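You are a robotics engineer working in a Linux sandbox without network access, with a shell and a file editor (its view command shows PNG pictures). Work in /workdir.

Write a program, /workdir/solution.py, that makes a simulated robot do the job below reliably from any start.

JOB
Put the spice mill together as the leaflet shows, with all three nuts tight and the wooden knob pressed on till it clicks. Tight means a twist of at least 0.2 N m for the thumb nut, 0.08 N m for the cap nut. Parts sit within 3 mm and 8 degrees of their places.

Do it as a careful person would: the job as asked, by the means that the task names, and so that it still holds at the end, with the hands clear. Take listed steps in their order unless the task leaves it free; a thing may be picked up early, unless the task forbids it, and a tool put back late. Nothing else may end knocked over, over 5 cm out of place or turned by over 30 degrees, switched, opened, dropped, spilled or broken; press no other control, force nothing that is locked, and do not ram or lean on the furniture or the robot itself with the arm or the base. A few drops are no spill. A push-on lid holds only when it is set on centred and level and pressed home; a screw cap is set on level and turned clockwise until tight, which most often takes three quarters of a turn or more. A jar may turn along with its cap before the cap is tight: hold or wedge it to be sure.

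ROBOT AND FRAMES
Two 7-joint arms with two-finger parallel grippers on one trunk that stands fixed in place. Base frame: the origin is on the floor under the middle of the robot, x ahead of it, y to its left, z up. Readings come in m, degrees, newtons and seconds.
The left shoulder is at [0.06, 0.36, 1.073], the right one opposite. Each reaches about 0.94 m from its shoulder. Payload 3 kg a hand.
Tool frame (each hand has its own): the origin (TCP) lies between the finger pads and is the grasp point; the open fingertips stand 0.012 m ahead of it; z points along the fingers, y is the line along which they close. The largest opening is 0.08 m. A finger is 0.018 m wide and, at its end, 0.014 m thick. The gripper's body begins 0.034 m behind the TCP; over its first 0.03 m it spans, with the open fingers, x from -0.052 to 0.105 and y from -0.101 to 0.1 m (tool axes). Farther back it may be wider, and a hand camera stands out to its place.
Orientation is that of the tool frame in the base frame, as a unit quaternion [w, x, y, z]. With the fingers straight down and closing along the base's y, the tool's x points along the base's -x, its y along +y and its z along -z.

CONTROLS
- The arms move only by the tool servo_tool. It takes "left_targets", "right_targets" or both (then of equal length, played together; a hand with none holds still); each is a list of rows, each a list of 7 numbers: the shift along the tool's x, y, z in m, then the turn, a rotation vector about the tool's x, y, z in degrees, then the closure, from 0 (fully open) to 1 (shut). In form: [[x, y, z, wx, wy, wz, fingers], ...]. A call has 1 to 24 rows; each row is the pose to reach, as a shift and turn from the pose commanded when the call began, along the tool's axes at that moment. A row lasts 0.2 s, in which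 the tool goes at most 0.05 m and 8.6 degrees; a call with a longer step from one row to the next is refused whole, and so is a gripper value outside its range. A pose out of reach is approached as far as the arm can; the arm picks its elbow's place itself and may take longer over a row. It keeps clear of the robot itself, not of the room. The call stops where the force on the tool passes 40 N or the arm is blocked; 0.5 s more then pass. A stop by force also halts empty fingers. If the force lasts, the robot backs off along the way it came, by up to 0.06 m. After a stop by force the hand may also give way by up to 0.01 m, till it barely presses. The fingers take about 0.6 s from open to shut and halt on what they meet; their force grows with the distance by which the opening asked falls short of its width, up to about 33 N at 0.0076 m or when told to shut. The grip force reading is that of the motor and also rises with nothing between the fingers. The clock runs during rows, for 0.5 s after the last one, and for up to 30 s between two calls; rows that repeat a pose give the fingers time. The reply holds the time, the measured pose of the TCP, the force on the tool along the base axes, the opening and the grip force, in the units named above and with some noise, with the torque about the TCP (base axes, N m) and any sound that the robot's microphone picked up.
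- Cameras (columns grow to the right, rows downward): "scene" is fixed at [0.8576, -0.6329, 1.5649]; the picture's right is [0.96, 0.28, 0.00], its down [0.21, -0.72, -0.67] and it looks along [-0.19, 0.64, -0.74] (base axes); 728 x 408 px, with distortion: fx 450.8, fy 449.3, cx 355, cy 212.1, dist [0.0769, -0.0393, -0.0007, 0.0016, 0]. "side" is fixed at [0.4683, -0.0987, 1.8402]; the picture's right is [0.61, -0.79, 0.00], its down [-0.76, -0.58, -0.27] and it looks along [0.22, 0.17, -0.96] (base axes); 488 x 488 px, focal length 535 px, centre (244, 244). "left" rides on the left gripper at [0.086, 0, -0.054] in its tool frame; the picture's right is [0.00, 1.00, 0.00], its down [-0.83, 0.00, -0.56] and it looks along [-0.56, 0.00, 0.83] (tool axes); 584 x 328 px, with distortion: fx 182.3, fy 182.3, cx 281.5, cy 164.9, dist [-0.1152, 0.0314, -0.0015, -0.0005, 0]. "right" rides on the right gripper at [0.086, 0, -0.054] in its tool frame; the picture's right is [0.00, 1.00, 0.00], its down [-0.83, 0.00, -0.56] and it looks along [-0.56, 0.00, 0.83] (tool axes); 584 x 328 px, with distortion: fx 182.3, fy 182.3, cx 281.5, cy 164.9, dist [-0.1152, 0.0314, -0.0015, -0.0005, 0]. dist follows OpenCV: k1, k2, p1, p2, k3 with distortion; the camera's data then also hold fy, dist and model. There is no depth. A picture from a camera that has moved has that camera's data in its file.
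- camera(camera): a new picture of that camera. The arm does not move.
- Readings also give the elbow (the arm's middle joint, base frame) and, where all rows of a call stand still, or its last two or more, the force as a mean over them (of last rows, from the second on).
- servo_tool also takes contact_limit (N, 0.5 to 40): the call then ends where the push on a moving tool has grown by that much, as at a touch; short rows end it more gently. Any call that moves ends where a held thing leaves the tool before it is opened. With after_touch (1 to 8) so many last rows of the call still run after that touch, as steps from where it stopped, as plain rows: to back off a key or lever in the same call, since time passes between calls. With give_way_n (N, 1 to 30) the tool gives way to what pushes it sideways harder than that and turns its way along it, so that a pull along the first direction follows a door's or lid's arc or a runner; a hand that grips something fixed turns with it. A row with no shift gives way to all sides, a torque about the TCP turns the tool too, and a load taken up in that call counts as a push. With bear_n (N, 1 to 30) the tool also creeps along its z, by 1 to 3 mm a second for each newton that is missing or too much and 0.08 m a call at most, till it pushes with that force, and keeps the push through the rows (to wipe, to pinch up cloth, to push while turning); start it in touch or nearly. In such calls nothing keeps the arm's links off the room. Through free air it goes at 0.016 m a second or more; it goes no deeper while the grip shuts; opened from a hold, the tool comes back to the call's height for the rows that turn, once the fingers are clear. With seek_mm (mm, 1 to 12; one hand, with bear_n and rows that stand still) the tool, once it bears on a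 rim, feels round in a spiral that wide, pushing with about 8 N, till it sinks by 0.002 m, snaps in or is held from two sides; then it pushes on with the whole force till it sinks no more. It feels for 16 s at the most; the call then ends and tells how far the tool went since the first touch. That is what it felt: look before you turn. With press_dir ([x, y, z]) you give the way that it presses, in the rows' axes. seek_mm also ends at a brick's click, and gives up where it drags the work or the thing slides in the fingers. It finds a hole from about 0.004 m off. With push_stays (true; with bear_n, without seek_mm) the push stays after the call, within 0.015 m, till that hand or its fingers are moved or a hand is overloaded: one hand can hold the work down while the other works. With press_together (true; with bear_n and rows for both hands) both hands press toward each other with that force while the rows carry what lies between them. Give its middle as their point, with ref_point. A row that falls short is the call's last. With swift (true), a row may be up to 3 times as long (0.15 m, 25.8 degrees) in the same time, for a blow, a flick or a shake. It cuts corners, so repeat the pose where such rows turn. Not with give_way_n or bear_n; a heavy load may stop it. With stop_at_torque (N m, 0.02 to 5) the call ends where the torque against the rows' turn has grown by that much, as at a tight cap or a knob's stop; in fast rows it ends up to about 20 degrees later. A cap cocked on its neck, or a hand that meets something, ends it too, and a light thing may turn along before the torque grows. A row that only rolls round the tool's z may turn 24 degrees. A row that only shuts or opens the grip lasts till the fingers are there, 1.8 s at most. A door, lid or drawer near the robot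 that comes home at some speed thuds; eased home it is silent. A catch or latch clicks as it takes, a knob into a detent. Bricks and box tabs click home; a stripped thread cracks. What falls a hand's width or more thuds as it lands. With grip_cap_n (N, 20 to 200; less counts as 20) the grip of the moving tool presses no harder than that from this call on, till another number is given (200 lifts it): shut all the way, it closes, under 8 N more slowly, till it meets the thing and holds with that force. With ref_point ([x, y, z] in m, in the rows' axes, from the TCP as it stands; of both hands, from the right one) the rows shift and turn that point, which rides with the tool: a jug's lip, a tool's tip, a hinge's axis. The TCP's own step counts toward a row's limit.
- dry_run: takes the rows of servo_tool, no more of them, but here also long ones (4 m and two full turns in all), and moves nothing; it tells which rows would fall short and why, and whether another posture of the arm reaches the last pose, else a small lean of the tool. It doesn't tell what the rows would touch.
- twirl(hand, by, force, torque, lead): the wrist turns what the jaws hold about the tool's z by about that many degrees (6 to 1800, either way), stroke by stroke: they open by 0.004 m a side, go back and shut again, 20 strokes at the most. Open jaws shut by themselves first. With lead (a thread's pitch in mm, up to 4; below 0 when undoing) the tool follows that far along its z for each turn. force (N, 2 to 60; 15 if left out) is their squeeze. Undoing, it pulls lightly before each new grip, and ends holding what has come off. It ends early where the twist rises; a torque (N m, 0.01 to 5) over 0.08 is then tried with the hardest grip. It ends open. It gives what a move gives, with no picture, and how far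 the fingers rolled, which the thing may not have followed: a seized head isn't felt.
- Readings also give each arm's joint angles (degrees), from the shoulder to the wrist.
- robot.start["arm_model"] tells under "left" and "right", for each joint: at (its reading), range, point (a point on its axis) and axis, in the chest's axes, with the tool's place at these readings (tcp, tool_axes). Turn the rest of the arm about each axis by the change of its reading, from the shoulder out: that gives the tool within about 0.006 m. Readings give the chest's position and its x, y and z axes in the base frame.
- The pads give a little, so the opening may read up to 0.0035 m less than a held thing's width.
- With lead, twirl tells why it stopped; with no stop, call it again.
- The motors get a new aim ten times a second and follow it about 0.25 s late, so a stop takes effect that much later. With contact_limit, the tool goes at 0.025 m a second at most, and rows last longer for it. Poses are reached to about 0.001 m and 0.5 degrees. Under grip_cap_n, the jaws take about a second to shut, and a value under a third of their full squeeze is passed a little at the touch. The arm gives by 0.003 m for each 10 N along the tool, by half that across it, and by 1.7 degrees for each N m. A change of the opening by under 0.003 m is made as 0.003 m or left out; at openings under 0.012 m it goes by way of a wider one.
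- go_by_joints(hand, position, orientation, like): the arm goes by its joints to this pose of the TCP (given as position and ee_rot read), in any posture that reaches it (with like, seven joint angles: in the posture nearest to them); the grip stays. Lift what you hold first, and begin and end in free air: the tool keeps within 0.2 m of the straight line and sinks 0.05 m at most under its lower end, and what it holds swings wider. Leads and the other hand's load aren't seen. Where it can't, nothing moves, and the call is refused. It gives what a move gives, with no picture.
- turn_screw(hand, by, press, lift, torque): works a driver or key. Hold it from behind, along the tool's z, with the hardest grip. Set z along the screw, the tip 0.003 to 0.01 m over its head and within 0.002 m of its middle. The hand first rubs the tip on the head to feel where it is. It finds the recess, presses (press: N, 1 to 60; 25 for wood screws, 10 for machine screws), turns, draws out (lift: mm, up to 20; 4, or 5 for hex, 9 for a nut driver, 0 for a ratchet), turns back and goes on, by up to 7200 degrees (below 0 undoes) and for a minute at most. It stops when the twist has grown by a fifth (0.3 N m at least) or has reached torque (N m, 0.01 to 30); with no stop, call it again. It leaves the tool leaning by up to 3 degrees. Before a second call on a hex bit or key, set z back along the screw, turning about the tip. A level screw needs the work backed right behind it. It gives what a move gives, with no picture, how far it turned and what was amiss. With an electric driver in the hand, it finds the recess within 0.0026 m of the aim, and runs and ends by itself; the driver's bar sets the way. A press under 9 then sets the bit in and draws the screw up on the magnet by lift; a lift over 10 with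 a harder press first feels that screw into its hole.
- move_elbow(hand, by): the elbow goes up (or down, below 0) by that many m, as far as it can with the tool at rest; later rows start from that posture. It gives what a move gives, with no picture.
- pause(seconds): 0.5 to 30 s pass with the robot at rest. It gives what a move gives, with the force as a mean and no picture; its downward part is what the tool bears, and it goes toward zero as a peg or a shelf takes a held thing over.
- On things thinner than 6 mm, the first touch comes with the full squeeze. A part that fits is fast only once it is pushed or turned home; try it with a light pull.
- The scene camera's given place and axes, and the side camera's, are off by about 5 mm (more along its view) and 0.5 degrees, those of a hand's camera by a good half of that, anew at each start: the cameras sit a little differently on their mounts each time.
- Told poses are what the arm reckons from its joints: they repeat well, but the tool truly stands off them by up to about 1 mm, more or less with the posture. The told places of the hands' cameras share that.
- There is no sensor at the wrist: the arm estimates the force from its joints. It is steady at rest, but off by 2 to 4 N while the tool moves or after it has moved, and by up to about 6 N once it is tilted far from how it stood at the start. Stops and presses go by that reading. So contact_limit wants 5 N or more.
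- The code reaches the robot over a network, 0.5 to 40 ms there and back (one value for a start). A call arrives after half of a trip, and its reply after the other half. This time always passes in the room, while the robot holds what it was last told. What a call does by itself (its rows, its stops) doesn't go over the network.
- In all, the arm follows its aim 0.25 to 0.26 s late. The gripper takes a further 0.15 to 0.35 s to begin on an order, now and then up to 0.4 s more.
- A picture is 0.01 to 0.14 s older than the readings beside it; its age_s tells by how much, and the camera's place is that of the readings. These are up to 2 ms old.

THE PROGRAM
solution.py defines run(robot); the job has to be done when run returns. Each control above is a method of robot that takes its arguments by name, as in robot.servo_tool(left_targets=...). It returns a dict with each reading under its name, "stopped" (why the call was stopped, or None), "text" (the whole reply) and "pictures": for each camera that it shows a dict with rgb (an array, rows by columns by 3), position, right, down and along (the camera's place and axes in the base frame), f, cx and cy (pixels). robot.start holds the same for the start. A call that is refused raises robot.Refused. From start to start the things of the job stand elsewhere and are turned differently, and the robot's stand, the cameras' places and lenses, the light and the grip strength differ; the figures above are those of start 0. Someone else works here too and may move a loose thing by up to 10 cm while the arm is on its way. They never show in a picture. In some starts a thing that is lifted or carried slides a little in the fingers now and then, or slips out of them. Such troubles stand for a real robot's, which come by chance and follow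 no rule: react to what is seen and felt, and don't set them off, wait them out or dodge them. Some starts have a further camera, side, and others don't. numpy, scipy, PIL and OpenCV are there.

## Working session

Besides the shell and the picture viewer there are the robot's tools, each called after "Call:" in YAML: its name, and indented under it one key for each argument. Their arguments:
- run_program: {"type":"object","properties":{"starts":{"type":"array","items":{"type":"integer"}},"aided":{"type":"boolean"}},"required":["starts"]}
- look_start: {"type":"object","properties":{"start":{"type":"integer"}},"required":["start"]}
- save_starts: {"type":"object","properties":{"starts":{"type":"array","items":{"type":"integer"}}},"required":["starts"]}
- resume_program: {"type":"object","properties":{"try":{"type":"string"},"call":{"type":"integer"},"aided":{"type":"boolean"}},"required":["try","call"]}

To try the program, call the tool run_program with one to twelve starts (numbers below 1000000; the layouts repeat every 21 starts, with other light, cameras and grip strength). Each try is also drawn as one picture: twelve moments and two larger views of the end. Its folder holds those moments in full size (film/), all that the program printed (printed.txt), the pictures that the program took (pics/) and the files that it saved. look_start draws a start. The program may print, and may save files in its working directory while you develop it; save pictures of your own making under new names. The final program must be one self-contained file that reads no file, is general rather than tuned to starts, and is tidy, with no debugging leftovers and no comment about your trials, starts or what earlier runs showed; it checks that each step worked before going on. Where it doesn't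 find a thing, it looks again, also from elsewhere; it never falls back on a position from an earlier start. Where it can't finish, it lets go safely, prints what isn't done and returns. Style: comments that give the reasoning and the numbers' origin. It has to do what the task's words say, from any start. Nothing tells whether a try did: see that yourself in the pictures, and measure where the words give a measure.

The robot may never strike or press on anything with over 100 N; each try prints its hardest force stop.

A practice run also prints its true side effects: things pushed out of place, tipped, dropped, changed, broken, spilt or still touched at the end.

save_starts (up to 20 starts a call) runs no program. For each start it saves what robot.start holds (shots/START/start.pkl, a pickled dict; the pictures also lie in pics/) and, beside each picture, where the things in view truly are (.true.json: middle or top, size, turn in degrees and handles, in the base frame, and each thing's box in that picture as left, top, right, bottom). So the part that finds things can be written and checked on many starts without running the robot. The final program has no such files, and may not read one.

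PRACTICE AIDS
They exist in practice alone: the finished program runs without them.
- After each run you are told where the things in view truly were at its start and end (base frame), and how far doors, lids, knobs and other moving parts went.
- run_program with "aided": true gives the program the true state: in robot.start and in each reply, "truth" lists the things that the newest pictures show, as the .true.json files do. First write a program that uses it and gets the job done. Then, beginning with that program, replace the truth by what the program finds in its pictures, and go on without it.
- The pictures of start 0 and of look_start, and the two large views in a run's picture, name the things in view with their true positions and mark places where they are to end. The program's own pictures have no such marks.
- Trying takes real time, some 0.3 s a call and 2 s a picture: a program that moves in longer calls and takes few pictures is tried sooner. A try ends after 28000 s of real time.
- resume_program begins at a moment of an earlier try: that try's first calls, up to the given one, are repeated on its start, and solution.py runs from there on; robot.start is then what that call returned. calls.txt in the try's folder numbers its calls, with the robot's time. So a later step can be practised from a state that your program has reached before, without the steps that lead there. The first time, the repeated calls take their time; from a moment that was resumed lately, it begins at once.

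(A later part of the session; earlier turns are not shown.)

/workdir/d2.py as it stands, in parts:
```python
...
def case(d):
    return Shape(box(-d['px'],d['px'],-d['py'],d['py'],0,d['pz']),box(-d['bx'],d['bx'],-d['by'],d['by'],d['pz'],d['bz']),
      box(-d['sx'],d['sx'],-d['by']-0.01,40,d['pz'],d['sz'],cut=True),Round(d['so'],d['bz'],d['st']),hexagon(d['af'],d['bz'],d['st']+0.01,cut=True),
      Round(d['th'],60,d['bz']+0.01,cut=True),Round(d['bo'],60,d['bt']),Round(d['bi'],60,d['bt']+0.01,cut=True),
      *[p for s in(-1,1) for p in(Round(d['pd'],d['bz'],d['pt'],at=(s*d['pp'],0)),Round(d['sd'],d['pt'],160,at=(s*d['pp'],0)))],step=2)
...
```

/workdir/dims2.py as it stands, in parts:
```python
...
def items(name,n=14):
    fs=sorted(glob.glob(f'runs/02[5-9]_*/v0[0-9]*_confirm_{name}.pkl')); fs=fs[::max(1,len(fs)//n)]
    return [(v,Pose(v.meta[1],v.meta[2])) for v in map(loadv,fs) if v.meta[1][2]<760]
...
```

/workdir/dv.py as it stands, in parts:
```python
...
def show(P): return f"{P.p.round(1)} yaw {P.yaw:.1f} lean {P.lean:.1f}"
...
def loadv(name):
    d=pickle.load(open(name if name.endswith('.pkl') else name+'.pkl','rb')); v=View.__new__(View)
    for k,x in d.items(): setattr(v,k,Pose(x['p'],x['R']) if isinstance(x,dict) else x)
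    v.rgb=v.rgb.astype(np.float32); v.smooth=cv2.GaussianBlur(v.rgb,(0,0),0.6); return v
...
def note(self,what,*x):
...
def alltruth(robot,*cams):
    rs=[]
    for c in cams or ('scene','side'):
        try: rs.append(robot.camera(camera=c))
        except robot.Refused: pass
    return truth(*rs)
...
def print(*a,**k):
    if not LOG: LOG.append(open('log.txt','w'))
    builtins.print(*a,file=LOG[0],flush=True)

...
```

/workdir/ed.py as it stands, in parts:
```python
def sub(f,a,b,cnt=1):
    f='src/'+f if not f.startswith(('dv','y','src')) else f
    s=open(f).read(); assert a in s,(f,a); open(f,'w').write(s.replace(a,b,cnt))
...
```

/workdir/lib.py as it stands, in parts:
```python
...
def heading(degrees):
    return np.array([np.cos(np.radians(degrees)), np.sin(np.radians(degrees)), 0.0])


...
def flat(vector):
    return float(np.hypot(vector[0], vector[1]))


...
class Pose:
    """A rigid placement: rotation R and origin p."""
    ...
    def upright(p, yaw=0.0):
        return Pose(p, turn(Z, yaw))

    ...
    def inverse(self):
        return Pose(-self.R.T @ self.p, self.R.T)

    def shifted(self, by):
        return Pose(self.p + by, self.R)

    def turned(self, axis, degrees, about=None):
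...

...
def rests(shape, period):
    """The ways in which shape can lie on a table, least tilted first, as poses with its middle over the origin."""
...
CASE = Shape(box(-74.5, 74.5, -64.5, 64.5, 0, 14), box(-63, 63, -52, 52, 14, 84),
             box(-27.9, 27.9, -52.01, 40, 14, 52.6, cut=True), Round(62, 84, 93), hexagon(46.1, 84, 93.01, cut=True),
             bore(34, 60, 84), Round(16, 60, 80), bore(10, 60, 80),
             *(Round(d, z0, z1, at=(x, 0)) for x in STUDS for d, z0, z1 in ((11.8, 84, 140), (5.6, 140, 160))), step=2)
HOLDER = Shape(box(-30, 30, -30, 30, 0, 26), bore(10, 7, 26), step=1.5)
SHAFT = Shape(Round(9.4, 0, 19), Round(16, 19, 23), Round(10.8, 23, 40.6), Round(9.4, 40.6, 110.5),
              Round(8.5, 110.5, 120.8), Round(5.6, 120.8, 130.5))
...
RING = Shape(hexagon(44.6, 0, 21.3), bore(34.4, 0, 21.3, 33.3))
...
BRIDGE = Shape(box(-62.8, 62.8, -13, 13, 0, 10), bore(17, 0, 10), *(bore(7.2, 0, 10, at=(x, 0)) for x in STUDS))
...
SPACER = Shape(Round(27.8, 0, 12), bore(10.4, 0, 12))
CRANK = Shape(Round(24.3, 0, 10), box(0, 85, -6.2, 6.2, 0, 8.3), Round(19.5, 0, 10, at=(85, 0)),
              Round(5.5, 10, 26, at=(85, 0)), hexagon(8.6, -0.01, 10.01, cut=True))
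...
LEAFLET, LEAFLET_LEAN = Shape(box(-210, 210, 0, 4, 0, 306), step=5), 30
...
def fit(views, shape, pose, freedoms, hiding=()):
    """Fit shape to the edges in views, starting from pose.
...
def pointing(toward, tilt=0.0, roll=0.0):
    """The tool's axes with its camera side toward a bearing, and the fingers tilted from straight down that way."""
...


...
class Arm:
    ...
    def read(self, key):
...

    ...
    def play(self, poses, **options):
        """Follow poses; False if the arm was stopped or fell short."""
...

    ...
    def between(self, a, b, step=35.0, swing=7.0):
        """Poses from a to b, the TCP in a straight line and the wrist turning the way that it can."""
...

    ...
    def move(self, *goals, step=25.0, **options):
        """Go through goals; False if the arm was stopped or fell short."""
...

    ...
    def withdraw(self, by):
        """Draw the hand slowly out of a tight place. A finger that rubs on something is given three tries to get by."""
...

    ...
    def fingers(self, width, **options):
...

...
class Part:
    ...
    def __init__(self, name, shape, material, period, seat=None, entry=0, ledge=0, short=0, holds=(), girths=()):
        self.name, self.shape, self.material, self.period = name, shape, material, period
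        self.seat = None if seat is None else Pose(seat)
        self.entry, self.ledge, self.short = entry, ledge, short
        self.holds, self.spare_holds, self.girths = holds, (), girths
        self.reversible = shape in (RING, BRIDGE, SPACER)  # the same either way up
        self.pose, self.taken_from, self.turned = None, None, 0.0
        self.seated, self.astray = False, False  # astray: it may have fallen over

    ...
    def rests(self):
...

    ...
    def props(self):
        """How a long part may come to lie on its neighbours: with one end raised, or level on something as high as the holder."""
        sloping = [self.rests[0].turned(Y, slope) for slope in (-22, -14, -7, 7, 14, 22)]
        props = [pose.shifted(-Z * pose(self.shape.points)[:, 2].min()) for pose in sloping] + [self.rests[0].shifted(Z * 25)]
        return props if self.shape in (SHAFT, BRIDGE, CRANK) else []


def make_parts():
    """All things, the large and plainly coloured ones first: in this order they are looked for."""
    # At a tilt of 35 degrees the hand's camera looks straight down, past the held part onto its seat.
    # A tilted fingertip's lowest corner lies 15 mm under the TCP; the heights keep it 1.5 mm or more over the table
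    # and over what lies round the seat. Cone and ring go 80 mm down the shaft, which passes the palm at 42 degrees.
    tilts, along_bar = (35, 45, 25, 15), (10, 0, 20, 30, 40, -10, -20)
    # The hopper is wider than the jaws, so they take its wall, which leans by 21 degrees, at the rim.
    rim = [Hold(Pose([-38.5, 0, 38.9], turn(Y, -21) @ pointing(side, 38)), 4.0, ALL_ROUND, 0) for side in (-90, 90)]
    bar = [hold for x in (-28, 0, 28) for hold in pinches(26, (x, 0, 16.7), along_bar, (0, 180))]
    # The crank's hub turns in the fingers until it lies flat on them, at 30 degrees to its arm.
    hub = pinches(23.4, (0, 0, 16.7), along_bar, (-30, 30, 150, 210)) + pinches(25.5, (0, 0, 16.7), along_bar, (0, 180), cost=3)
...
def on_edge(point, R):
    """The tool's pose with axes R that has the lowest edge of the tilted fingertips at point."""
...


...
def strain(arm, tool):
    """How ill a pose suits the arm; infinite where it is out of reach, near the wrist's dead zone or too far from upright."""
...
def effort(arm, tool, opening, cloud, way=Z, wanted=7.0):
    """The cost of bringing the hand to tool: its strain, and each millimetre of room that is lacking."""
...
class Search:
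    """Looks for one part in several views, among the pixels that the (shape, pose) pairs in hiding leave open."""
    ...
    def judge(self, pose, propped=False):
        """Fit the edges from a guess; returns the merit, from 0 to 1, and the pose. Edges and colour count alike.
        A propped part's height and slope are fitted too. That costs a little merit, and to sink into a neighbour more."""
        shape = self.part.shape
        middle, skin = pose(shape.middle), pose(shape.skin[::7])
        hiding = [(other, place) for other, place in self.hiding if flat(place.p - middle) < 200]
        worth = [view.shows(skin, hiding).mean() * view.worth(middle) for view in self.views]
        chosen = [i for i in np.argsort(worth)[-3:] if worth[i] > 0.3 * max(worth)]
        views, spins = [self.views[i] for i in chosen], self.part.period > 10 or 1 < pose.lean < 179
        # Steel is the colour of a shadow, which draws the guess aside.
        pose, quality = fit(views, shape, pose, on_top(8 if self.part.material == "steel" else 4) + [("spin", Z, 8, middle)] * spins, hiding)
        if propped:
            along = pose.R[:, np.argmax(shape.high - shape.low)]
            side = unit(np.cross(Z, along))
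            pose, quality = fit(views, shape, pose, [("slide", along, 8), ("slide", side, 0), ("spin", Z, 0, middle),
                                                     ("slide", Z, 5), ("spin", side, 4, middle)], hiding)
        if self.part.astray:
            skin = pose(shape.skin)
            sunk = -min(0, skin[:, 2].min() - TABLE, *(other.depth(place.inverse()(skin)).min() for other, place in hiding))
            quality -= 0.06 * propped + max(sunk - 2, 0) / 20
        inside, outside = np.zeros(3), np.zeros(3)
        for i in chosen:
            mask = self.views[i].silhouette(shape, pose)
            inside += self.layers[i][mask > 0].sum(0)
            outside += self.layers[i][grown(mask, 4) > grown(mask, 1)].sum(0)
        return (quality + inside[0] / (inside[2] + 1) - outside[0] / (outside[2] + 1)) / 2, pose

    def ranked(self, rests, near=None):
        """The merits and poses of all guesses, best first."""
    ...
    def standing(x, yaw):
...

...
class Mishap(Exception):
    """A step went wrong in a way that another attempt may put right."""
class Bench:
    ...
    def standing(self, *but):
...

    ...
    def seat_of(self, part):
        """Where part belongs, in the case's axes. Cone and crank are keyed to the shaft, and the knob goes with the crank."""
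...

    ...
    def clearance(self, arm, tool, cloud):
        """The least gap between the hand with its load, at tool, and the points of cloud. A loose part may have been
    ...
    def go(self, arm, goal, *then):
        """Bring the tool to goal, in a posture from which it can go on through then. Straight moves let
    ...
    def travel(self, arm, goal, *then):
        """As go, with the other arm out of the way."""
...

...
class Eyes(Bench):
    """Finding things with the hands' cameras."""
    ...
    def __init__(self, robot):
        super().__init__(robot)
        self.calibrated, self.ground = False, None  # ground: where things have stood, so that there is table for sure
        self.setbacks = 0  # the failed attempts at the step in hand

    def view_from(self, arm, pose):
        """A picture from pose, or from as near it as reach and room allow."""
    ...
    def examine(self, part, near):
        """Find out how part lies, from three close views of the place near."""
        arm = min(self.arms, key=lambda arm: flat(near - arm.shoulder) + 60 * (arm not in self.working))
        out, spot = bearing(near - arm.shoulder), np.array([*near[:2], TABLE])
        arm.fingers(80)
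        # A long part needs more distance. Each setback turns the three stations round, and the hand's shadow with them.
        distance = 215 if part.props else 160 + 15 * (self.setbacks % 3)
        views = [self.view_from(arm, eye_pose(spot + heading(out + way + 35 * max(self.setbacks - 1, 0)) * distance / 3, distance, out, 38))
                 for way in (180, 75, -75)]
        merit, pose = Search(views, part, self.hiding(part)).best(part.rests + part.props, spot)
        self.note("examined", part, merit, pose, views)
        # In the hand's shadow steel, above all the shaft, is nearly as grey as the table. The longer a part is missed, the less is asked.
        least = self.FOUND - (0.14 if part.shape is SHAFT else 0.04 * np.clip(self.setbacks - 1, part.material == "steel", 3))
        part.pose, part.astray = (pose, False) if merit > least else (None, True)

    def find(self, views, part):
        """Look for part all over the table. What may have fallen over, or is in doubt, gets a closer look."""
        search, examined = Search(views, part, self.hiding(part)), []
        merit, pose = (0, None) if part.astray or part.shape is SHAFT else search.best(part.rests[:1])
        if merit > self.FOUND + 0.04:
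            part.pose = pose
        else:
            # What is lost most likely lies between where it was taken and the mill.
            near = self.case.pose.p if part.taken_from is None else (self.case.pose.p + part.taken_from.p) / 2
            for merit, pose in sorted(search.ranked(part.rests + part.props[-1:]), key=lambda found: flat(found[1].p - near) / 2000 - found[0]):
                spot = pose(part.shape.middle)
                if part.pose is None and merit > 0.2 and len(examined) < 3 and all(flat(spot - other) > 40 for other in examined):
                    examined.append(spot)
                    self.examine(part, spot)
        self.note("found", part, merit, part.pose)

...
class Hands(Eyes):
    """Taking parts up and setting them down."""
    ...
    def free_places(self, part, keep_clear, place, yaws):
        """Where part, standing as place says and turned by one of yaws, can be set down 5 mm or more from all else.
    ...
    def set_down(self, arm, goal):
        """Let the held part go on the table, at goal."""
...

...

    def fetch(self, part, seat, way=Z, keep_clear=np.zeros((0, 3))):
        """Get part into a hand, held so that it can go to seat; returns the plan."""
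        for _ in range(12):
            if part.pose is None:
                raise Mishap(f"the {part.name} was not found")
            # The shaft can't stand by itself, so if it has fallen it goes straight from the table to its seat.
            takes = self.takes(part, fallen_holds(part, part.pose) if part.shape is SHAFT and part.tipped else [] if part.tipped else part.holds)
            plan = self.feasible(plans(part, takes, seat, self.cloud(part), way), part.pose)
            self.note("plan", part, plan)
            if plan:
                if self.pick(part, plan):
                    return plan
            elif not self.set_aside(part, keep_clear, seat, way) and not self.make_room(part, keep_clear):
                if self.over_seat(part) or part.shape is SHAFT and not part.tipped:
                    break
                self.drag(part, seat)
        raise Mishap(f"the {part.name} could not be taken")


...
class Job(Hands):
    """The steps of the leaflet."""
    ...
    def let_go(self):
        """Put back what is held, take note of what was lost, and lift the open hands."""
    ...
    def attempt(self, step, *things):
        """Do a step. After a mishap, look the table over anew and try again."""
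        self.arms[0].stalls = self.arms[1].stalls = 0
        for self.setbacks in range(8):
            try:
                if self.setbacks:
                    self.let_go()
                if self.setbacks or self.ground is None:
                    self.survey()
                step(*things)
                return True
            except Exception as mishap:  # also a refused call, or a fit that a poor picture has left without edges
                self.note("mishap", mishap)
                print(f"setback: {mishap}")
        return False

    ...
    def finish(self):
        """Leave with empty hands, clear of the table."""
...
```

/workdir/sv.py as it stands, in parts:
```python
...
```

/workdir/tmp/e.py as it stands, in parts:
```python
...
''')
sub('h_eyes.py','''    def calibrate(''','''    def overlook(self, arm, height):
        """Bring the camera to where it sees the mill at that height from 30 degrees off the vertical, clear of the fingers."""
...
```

```bash
cd /workdir && for s in 189 190 192 193 196 226; do echo $s; grep -h "REL" runs/044_start$s/log.txt | grep "tighten the thumb\|tighten the cap\|set the knob\|turn the crank" | cut -c9-140; done; grep -h REFUSED runs/044*/log.txt | cut -c1-250 | sort | uniq -c | sort -rn | head -5
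```

```text
189
tighten the thumb nut | nuts [(38, 38), (136, 61)] | cap-shaft 57 crank-shaft 42
tighten the cap nut | nuts [(38, 38), (136, 61)] | cap-shaft 94 crank-shaft 73
set the knob on | nuts [(38, 38), (136, 61)] | cap-shaft 94 crank-shaft 60
turn the crank along the bridge | nuts [(38, 38), (136, 61)] | cap-shaft 95 crank-shaft 61
190
tighten the thumb nut | nuts [(23, 26), (123, 26)] | cap-shaft 43 crank-shaft 22
tighten the cap nut | nuts [(23, 26), (123, 27)] | cap-shaft 104 crank-shaft 12
set the knob on | nuts [(23, 26), (123, 27)] | cap-shaft 103 crank-shaft 0
turn the crank along the bridge | nuts [(23, 26), (123, 27)] | cap-shaft 104 crank-shaft 0
192
tighten the thumb nut | nuts [(22, -25), (119, -14)] | cap-shaft 19 crank-shaft 17
tighten the cap nut | nuts [(22, -24), (119, -14)] | cap-shaft 58 crank-shaft 12
set the knob on | nuts [(22, -24), (119, -14)] | cap-shaft 59 crank-shaft 0
turn the crank along the bridge | nuts [(22, -24), (119, -14)] | cap-shaft 59 crank-shaft 0
193
tighten the thumb nut | nuts [(-1, -4), (96, 21)] | cap-shaft 8 crank-shaft 10
tighten the cap nut | nuts [(-1, -4), (96, 21)] | cap-shaft 40 crank-shaft 13
set the knob on | nuts [(-1, -4), (96, 21)] | cap-shaft 39 crank-shaft 2
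turn the crank along the bridge | nuts [(-1, -4), (96, 21)] | cap-shaft 40 crank-shaft 0
196
tighten the thumb nut | nuts [(39, 15), (139, 27)] | cap-shaft -8 crank-shaft 32
tighten the cap nut | nuts [(39, 16), (139, 27)] | cap-shaft 40 crank-shaft 13
set the knob on | nuts [(39, 16), (139, 27)] | cap-shaft 40 crank-shaft 1
turn the crank along the bridge | nuts [(39, 16), (139, 27)] | cap-shaft 40 crank-shaft -1
226
tighten the thumb nut | nuts [(31, 17), (119, -1)] | cap-shaft 42 crank-shaft 26
tighten the cap nut | nuts [(31, 18), (119, -1)] | cap-shaft 81 crank-shaft 12
set the knob on | nuts [(31, 18), (119, -1)] | cap-shaft 82 crank-shaft 0
turn the crank along the bridge | nuts [(31, 18), (119, -1)] | cap-shaft 82 crank-shaft 0
      4   REFUSED it found no way there; nothing moved
```

```bash
cd /workdir && cat y5.py; python3 sv.py o.png runs/044_start229/v259_ex0.pkl runs/044_start229/v259_ex1.pkl runs/044_start229/v259_ex2.pkl 2>&1 | tail -1; for s in 189 191 194 196 197 226; do grep -h MISHAP runs/044_start$s/log.txt | cut -c1-130; done
```

```text
import os
START=int(os.getcwd().split('start')[-1]) if 'start' in os.getcwd() else -1
RNG=np.random.default_rng(START); DROP=set()
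class GiveUp(BaseException): pass
_pick=Hands.pick
def pick(self,part,plan):
    ok=_pick(self,part,plan)
    if ok and part.name in DROP and not self.over_seat.__func__(self,type('P',(),dict(entry=part.entry,pose=plan.arm.pose@plan.arm.held,shape=part.shape,seat=part.seat))):
        DROP.discard(part.name); arm=plan.arm
        up=arm.pose.shifted(Z*(RNG.uniform(40,150)+(40 if part.name=='shaft' else 0)))
        while stretch(arm.shoulder,up)>690: up=up.shifted(-5*heading(bearing(up.p-arm.shoulder)))
        up=up.shifted((np.clip(up.p,[650,-300,0],[850,400,2000])-up.p))
        arm.move(arm.pose.shifted(Z*(up.p[2]-arm.pose.p[2]))); cloud=self.cloud(part)
        while self.clearance(arm,up,cloud)<20 and up.p[2]<1050: up=up.shifted(Z*10)
        self.go(arm,up)
        for _ in range(40):
            tilt=180-up.lean; spin=RNG.choice([-1,1])*RNG.uniform(25,70); end=up.turned(up.R[:,1],spin)
            step=heading(RNG.uniform(0,360))*RNG.uniform(3,14)
            if strain(arm,end)<8 and min(self.clearance(arm,end.shifted(step*k),cloud) for k in (0,2,5))>15: break
        else: end=up; step=step*0
        arm.move(end); arm.closure=0.0
        arm.play([end.shifted(step*k) for k in range(1,6)]); arm.fingers(0)
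        print('DROPPED',part.name,'from',end.p.round(),round(spin)); raise Mishap('forced drop')
    return ok
Hands.pick=pick
_survey=Eyes.survey
def survey(self):
    if self.setbacks>LIMIT: raise GiveUp()
    _survey(self)
Eyes.survey=survey; LIMIT=3
def try_fetch(job,part):
    plan=job.fetch(part,(job.case.pose@job.seat_of(part)).shifted(Z*part.short))
    job.set_down(plan.arm,part.taken_from); part.pose=Pose.upright(part.pose.p,part.pose.yaw)
def run(robot):
    AIDED[0]='truth' in robot.start; job=Job(robot); out=[]
    job.attempt(job.draw_case)
    others=[n for n,p in job.parts.items() if p.holds and n not in('shaft','drawer')]
    for name in (['drawer'] if RNG.random()<0.4 else [])+['shaft']+list(RNG.choice(others,NDROP,replace=False)):
        part=job.parts[name]; DROP.add(name); t0=max(a.reply['t'] for a in job.arms); print('=====',name)
        try:
            if name=='shaft': ok=job.attempt(job.mount,part)
            elif name=='drawer': ok=job.attempt(job.slide_in,part) and job.attempt(job.push_home,part)
            else: ok=job.attempt(lambda:try_fetch(job,part))
        except GiveUp: ok=False
        except Exception: print(traceback.format_exc()); ok=False
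        out.append(f"{name}:{'ok' if ok else 'FAIL'}{job.setbacks}"); print('RESULT',out[-1]); DROP.clear()
        if not ok:
            job.setbacks=0; job.finish()
            part.pose=part.pose or job.case.pose@part.seat; part.astray=False; part.seated=True
    job.finish(); builtins.print(' '.join(out))
NDROP=4
MISHAP Mishap('the ring is not where it was') ['t=230 p=[684.8 367.1 814.2] F=[-1.3 -1.3 -0.7] Mz=-0.03 w=60.3 g=0.1  ']
MISHAP Mishap('the ring is not where it was') ['t=248 p=[608.9 331.2 813. ] F=[ 1.3 -0.1 -0.4] Mz=0.20 w=60.7 g=0.2  ']
MISHAP Mishap('the drawer is not where it was') ['t=167 p=[676.3 214.4 818.1] F=[-0.5 -2.1 -0.3] Mz=0.19 w=75.5 g=0.1  ']
MISHAP Mishap('the left arm was held up on its way, or lost its load') ["t=356 p=[ 714.1  192.8 1001. ] F=[-0.5 -0.9  0.8] Mz=0.04
MISHAP Mishap('the left arm was held up on its way, or lost its load') ['t=578 p=[615.1 173.1 905.5] F=[1.1 0.3 0.1] Mz=0.02 w=0.0
MISHAP Mishap('the second thumb nut is not where it was') ['t=562 p=[ 789.4 -206.   781.2] F=[ 0.1 -0.5 -0.8] Mz=0.18 w=42.5 g=0.0
MISHAP Mishap('the left arm was held up on its way, or lost its load') ["t=954 p=[739.9 -93.2 990.4] F=[-0.5  1.7  0.2] Mz=-0.04 w
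MISHAP Mishap('the left arm fell short') ["t=143 p=[642.3 107.3 975.2] F=[ 0.4  0.4 -1. ] Mz=-0.17 w=59.7 g=33.5  {'left hand out 
```

View /workdir/o.png

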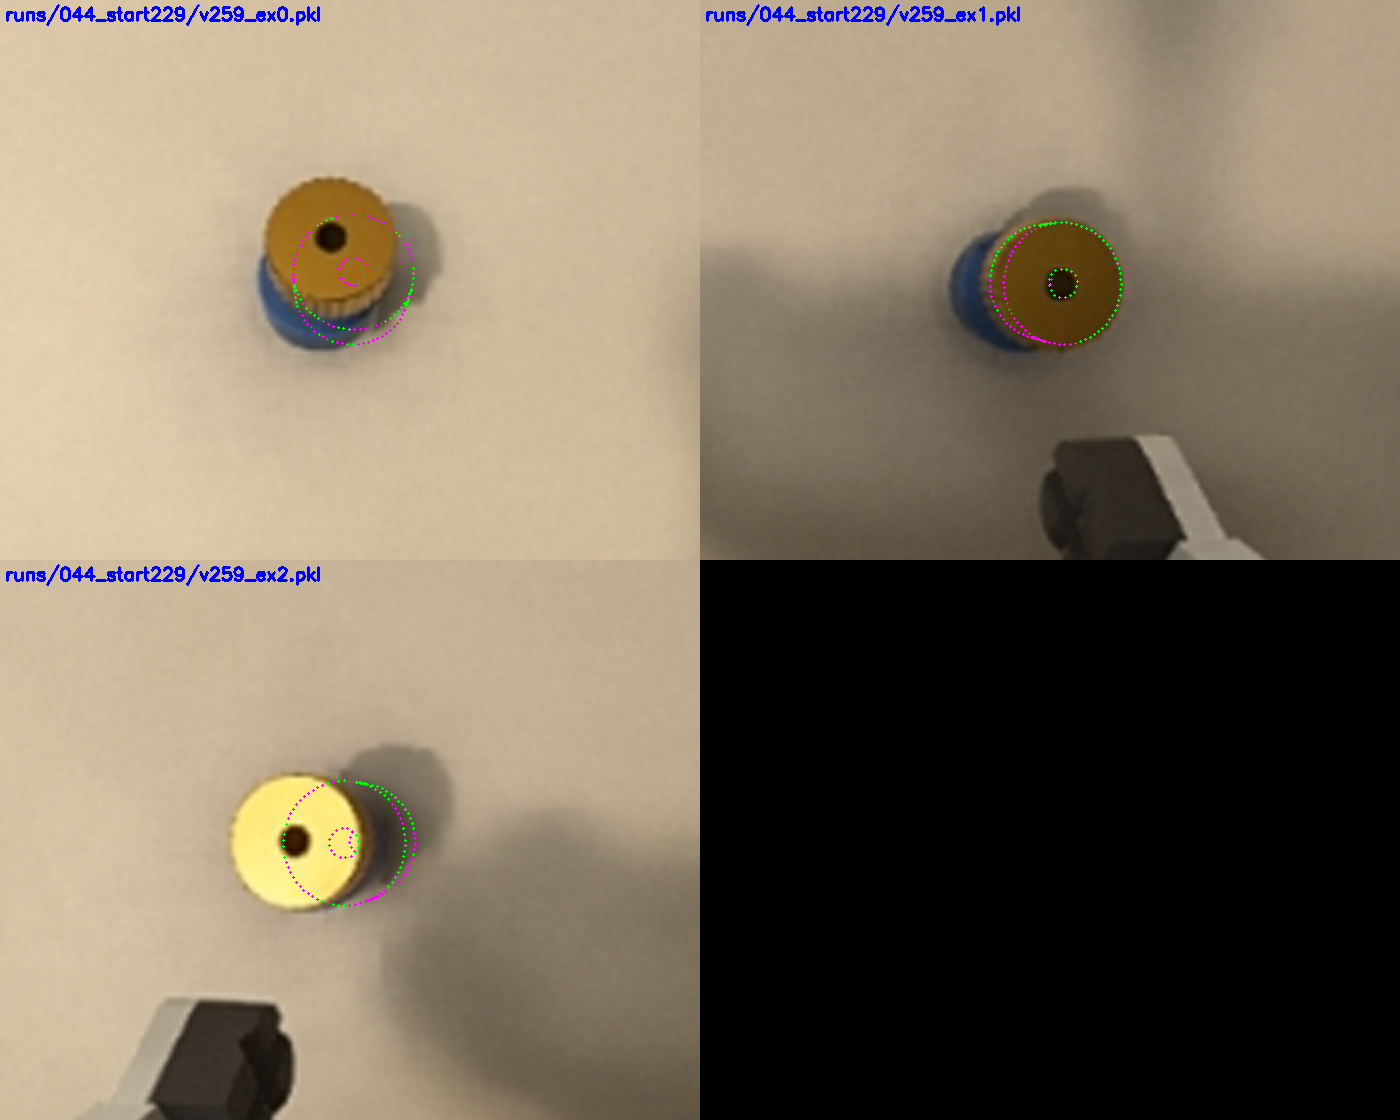

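```bash
cd /workdir && cat > t46.py <<'E'
import glob,re,numpy as np,collections
T=collections.defaultdict(list);F=collections.defaultdict(list)
for f in sorted(glob.glob('runs/03[3-9]*/log.txt')+glob.glob('runs/04*/log.txt')):
    for m in re.finditer(r'examined ([a-z ]+) ([-\d.]+) .*lean ([\d.]+)\[err \[([^\]]*)\] tilt (\d+)',open(f).read()):
        e=np.array(m.group(4).split(),float); n=m.group(1).replace('second ','')
        ok=np.abs(e).max()<4
        (T if ok else F)[n].append((float(m.group(2)),round(float(np.hypot(*e[:2])))))
for n in T:
    t=sorted(x[0] for x in T[n]); near=sorted(x[0] for x in F[n] if x[1]<25); far=sorted(x[0] for x in F[n] if x[1]>=25)
    print(n,'true',len(t),t[:6],'| near-wrong',len(near),near[-8:],'| far',len(far),far[-8:])
E
python3 t46.py
```

```text
shaft true 41 [0.35, 0.41, 0.43, 0.44, 0.44, 0.45] | near-wrong 8 [0.25, 0.28, 0.36, 0.4, 0.42, 0.42, 0.44, 0.52] | far 28 [0.3, 0.33, 0.33, 0.34, 0.35, 0.41, 0.43, 0.45]
crank true 14 [0.6, 0.73, 0.73, 0.76, 0.77, 0.79] | near-wrong 0 [] | far 0 []
spacer true 8 [0.35, 0.88, 0.88, 0.92, 0.92, 0.93] | near-wrong 2 [0.21, 0.22] | far 0 []
hopper true 10 [0.75, 0.79, 0.79, 0.8, 0.81, 0.81] | near-wrong 7 [0.41, 0.41, 0.41, 0.42, 0.46, 0.48, 0.51] | far 0 []
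bridge true 26 [0.82, 0.82, 0.85, 0.85, 0.87, 0.89] | near-wrong 0 [] | far 11 [0.18, 0.18, 0.21, 0.24, 0.24, 0.26, 0.26, 0.26]
thumb nut true 23 [0.65, 0.65, 0.65, 0.67, 0.68, 0.68] | near-wrong 5 [0.38, 0.39, 0.45, 0.48, 0.48] | far 0 []
bush true 31 [0.59, 0.66, 0.68, 0.7, 0.7, 0.7] | near-wrong 0 [] | far 1 [0.57]
knob true 12 [0.78, 0.79, 0.8, 0.8, 0.82, 0.84] | near-wrong 1 [0.62] | far 0 []
ring true 17 [0.38, 0.45, 0.48, 0.49, 0.59, 0.59] | near-wrong 1 [0.37] | far 32 [0.38, 0.38, 0.39, 0.4, 0.41, 0.42, 0.43, 0.47]
drawer true 14 [0.66, 0.67, 0.71, 0.73, 0.74, 0.74] | near-wrong 1 [0.61] | far 1 [0.3]
cone true 28 [0.43, 0.43, 0.45, 0.45, 0.49, 0.51] | near-wrong 0 [] | far 14 [0.39, 0.42, 0.44, 0.46, 0.46, 0.47, 0.69, 0.69]
cap nut true 31 [0.62, 0.65, 0.72, 0.73, 0.74, 0.74] | near-wrong 1 [0.73] | far 10 [0.38, 0.39, 0.42, 0.44, 0.44, 0.45, 0.46, 0.49]
```

```bash
cd /workdir && cat > e_.py <<'E'
from ed import *
between('e_plan.py','''        """How a long part may come to lie on its neighbours''','''

def make_parts''','''        """How it may come to lie on its neighbours: if it is long, with one end raised, or level on a nut or on the holder."""
        sloping = [self.rests[0].turned(Y, slope) for slope in (-22, -14, -7, 7, 14, 22) if self.long]
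        return [*(pose.shifted(-Z * pose(self.shape.points)[:, 2].min()) for pose in sloping), *(self.rests[0].shifted(Z * up) for up in (13, 23))]
''')
sub('e_plan.py','''        self.reversible = shape in (RING, BRIDGE, SPACER)  # the same either way up
''','''        self.long, self.reversible = shape in (SHAFT, BRIDGE, CRANK), shape in (RING, BRIDGE, SPACER)  # reversible: the same either way up
''')
sub('f_find.py','''along = pose.R[:, np.argmax(shape.high - shape.low)]''','''along = pose.R[:, 2 if shape is SHAFT else 0]''')
sub('h_eyes.py','''distance = 215 if part.props else''','''distance = 215 if part.long else''')
sub('h_eyes.py','''part.rests + part.props[-1:]''','''part.rests + part.props[-1:] * part.long''')
between('h_eyes.py','''        # In the hand's shadow steel, above all''','''
    def find(self''','''        # In the hand's shadow steel, above all the shaft, is nearly as grey as the table. The longer it is missed, the less is asked.
        least = self.FOUND - {"rod": 0.14, "steel": 0.04 * np.clip(self.setbacks - 1, 1, 3)}.get(part.material, 0)
        part.pose, part.astray = (pose, False) if merit > least else (None, True)
        if least >= merit > 0.35:
            self.glimpses.append((merit, part, pose))
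''')
sub('h_eyes.py','''        self.setbacks = 0  # the failed attempts at the step in hand
''','''        self.setbacks = 0  # the failed attempts at the step in hand
        self.glimpses = []  # where something had a missing part's colour but not its outline: merit, part and pose
''')
sub('i_hands.py','''    def fetch(self, part''','''    def stir(self):
        """What has a missing part's colour but fits none of its rests most likely leans on a neighbour.
        Push it into the open with the shut fingertips, a little above its middle and to 20 mm past it."""
        glimpses, self.glimpses = [glimpse for glimpse in self.glimpses if glimpse[1].pose is None], []
        if not glimpses or self.ground is None:
            return
        _, part, pose = max(glimpses, key=lambda glimpse: glimpse[0])
        spot, skin, cloud = pose(part.shape.middle), pose(part.shape.skin[::3]), self.cloud(part)
        tree, options = cKDTree(cloud), []
        for way in map(heading, range(0, 360, 30)):
            back = ((spot - skin) @ way).max()
            crowded = max(25 - min(tree.query(skin + way * (back + by))[0].min() for by in (10, 30)), 0) / 2
            for arm, toward, tilt, up in itertools.product(self.arms, range(0, 360, 45), (5, 35), (7, 15)):
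                poses = [on_edge(spot + Z * up + way * by, pointing(toward, tilt)) for by in (-back - 35, -back, 0, 20)]
                cost = crowded + up / 2 + 20 * (self.ground.find_simplex((spot + way * (back + 50))[:2]) < 0)
                cost += effort(arm, poses[0], 0, np.vstack([cloud, skin, skin + Z * 15]))
                if cost < np.inf:
                    options.append((cost + max(effort(arm, tool, 0, cloud) for tool in poses[1:]), arm, poses[0], poses[-1]))
        cost, arm, start, end = min(options, key=lambda option: option[0], default=[np.inf] * 4)
        self.note("stir", part, spot, cost, *([] if cost == np.inf else [arm, start, end.p - start.p]))
        if cost < np.inf:
            arm.fingers(0)
            self.travel(arm, start.shifted(Z * 45), start, end)
            if arm.move(start, step=5, contact_limit=7):
                arm.move(end, step=4, contact_limit=12)
            self.note("stirred", arm, arm.pose.p - end.p)
            arm.withdraw(Z * 45)

    def fetch(self, part''')
sub('j_job.py','''                    self.let_go()
                if self.setbacks or''','''                    self.let_go()
                    self.stir()
                if self.setbacks or''')
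E
python3 e_.py && ./mk.sh && cat > y7.py <<'E'

import os
START=int(os.getcwd().split('start')[-1]) if 'start' in os.getcwd() else -1
RNG=np.random.default_rng(START); DROP={}
class GiveUp(BaseException): pass
_pick=Hands.pick
def pick(self,part,plan):
    ok=_pick(self,part,plan)
    if ok and part.name in DROP:
        del DROP[part.name]; arm=plan.arm; cloud=self.cloud(part); here=arm.pose@arm.held
        near=sorted([o for o in self.standing(part) if o.shape not in (CASE,LEAFLET,SHAFT) and not o.seated and not o.tipped and not(o.shape is HOLDER and not self.parts['shaft'].seated)],key=lambda o:flat(o.pose(o.shape.middle)-here.p)+RNG.uniform(0,80))
        for o in near[:4]:
            sk=o.pose(o.shape.skin); at=sk[RNG.integers(len(sk))]+heading(RNG.uniform(0,360))*RNG.uniform(0,6)
            up=arm.pose.shifted([*(at-here(part.shape.middle))[:2],0])
            while self.clearance(arm,up,cloud)<15 and up.p[2]<1000: up=up.shifted(Z*5)
            if strain(arm,up)<8: break
        self.go(arm,up); arm.closure=0.0; step=heading(RNG.uniform(0,360))*RNG.uniform(0,1.5)
        arm.play([up.shifted(step*k) for k in range(1,6)]); arm.fingers(0)
        ON[0]=o; print('DROPPED',part.name,'on',o.name,'from',up.p.round()); raise Mishap('forced drop')
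    return ok
Hands.pick=pick; ON=[None]
_survey=Eyes.survey
def survey(self):
    if self.setbacks>LIMIT: raise GiveUp()
    _survey(self)
Eyes.survey=survey; LIMIT=5
def try_fetch(job,part):
    plan=job.fetch(part,(job.case.pose@job.seat_of(part)).shifted(Z*part.short)); arm=plan.arm
    if AIDED[0]:
        T=alltruth(job.robot,arm.name,'scene'); print('HELD',part.name,[k for k,P in T.items() if P.p[2]>758 and flat(P.p-arm.pose.p)<90 and k not in('shaft',)])
    places=job.free_places(type('P',(),dict(shape=part.shape,pose=part.taken_from))(),np.zeros((0,3)),Pose(),[part.taken_from.yaw])
    goal=next((g for pl in places for _,g in pl if effort(arm,g@arm.held.inverse(),arm.width+6,job.cloud())<9),part.taken_from)
    job.set_down(arm,goal); part.pose=Pose.upright(part.pose.p,part.pose.yaw)
def run(robot):
    AIDED[0]='truth' in robot.start; job=Job(robot); out=[]
    job.attempt(job.draw_case); job.attempt(job.mount,job.parts['shaft'])
    others=[n for n,p in job.parts.items() if p.holds and n not in('shaft','drawer')]
    for name in RNG.choice(others,NDROP,replace=False):
        part=job.parts[name]; DROP[name]=1; print('=====',name)
        try: ok=job.attempt(lambda:try_fetch(job,part))
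        except GiveUp: ok=False
        out.append(f"{name}/{ON[0] and ON[0].name}:{'ok' if ok else 'FAIL'}{job.setbacks}"); print('RESULT',out[-1]); DROP.clear()
        if not ok:
            job.setbacks=0; job.finish()
            for p in job.parts.values():
                if p.pose is None and p.seat: p.pose=job.case.pose@p.seat; p.astray=False; p.seated=True
    job.finish(); builtins.print(' '.join(out))
NDROP=6
E
cat > t47.py <<'E'
import sys,glob,time
exec(open('lib.py').read()); exec(open('dv.py').read().split('import builtins')[0])
P=make_parts()
for d,n,name,spot in [('044_start229',259,'thumb nut',[768,-175,740]),('044_start229',274,'thumb nut',[768,-175,740]),('044_start229',315,'thumb nut',[768,-175,740]),('044_start229',228,'thumb nut',[712,-109,740])]:
    V=[loadv(f'runs/{d}/v{n}_ex{i}') for i in range(3)]; p=P[name]; p.astray=True; t=time.time()
    print([(round(m,2),show(q)) for m,q in Search(V,p,[]).ranked(p.rests+p.props,np.array(spot,float))[:3]],round(time.time()-t,1))
E
python3 t47.py
```

```text
[(np.float64(0.72), '[ 770.2 -174.9  753. ] yaw -2.0 lean 6.9'), (np.float64(0.65), '[ 766.  -174.9  754.2] yaw 4.1 lean 9.8'), (np.float64(0.45), '[ 769.6 -180.6  740. ] yaw 0.0 lean 0.0')] 2.0
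[(np.float64(0.78), '[ 769.  -175.2  752. ] yaw -0.1 lean 1.4'), (np.float64(0.77), '[ 768.1 -175.2  752.4] yaw 2.4 lean 2.2'), (np.float64(0.48), '[ 765.3 -172.6  740. ] yaw 0.0 lean 0.0')] 1.9
[(np.float64(0.77), '[ 768.4 -174.7  752.4] yaw 0.4 lean 0.1'), (np.float64(0.75), '[ 767.3 -174.5  752.8] yaw -2.5 lean 4.5'), (np.float64(0.48), '[ 765.2 -173.7  740. ] yaw 0.0 lean 0.0')] 2.1
[(np.float64(0.65), '[ 712.8 -108.6  740. ] yaw 0.0 lean 0.0'), (np.float64(0.62), '[ 712.  -108.6  740.8] yaw 1.6 lean 4.9'), (np.float64(0.44), '[ 725.3 -107.4  753.4] yaw -172.6 lean 90.0')] 1.9
```

```bash
cd /workdir && cat > e_.py <<'E'
from ed import *
sub('f_find.py','''            pose, quality = fit(views, shape, pose, [("slide", along, 8), ("slide", side, 0), ("spin", Z, 0, middle),
                                                     ("slide", Z, 5), ("spin", side, 4, middle)], hiding)
''','''            pose, quality = fit(views, shape, pose, [("slide", along, 8), ("slide", side, 0), ("slide", Z, 5), *[("spin", Z, 0, middle)] * spins,
                                                     *[("spin", side, 4, middle)] * self.part.long], hiding)
''')
sub('f_find.py','''A propped part's height and slope are fitted too. That costs a little merit, and to sink into a neighbour more."""''','''A propped part's height is fitted too, and a long one's slope. That costs a little merit, and to sink into a neighbour more."""''')
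E
python3 e_.py && ./mk.sh && python3 t47.py && cat lib.py dv.py y7.py > solution.py
```

```text
[(np.float64(0.69), '[ 768.5 -174.7  753. ] yaw 0.0 lean 0.0'), (np.float64(0.69), '[ 768.4 -174.8  752.9] yaw 0.0 lean 0.0'), (np.float64(0.45), '[ 769.6 -180.6  740. ] yaw 0.0 lean 0.0')] 2.0
[(np.float64(0.79), '[ 768.7 -175.2  752.1] yaw 0.0 lean 0.0'), (np.float64(0.79), '[ 768.7 -175.2  752.1] yaw 0.0 lean 0.0'), (np.float64(0.48), '[ 765.3 -172.6  740. ] yaw 0.0 lean 0.0')] 2.0
[(np.float64(0.77), '[ 768.4 -174.7  752.4] yaw 0.0 lean 0.0'), (np.float64(0.77), '[ 768.4 -174.7  752.4] yaw 0.0 lean 0.0'), (np.float64(0.48), '[ 765.2 -173.7  740. ] yaw 0.0 lean 0.0')] 2.0
[(np.float64(0.65), '[ 712.8 -108.6  740. ] yaw 0.0 lean 0.0'), (np.float64(0.61), '[ 713.5 -108.6  740.7] yaw 0.0 lean 0.0'), (np.float64(0.44), '[ 725.3 -107.4  753.4] yaw -172.6 lean 90.0')] 2.1
```

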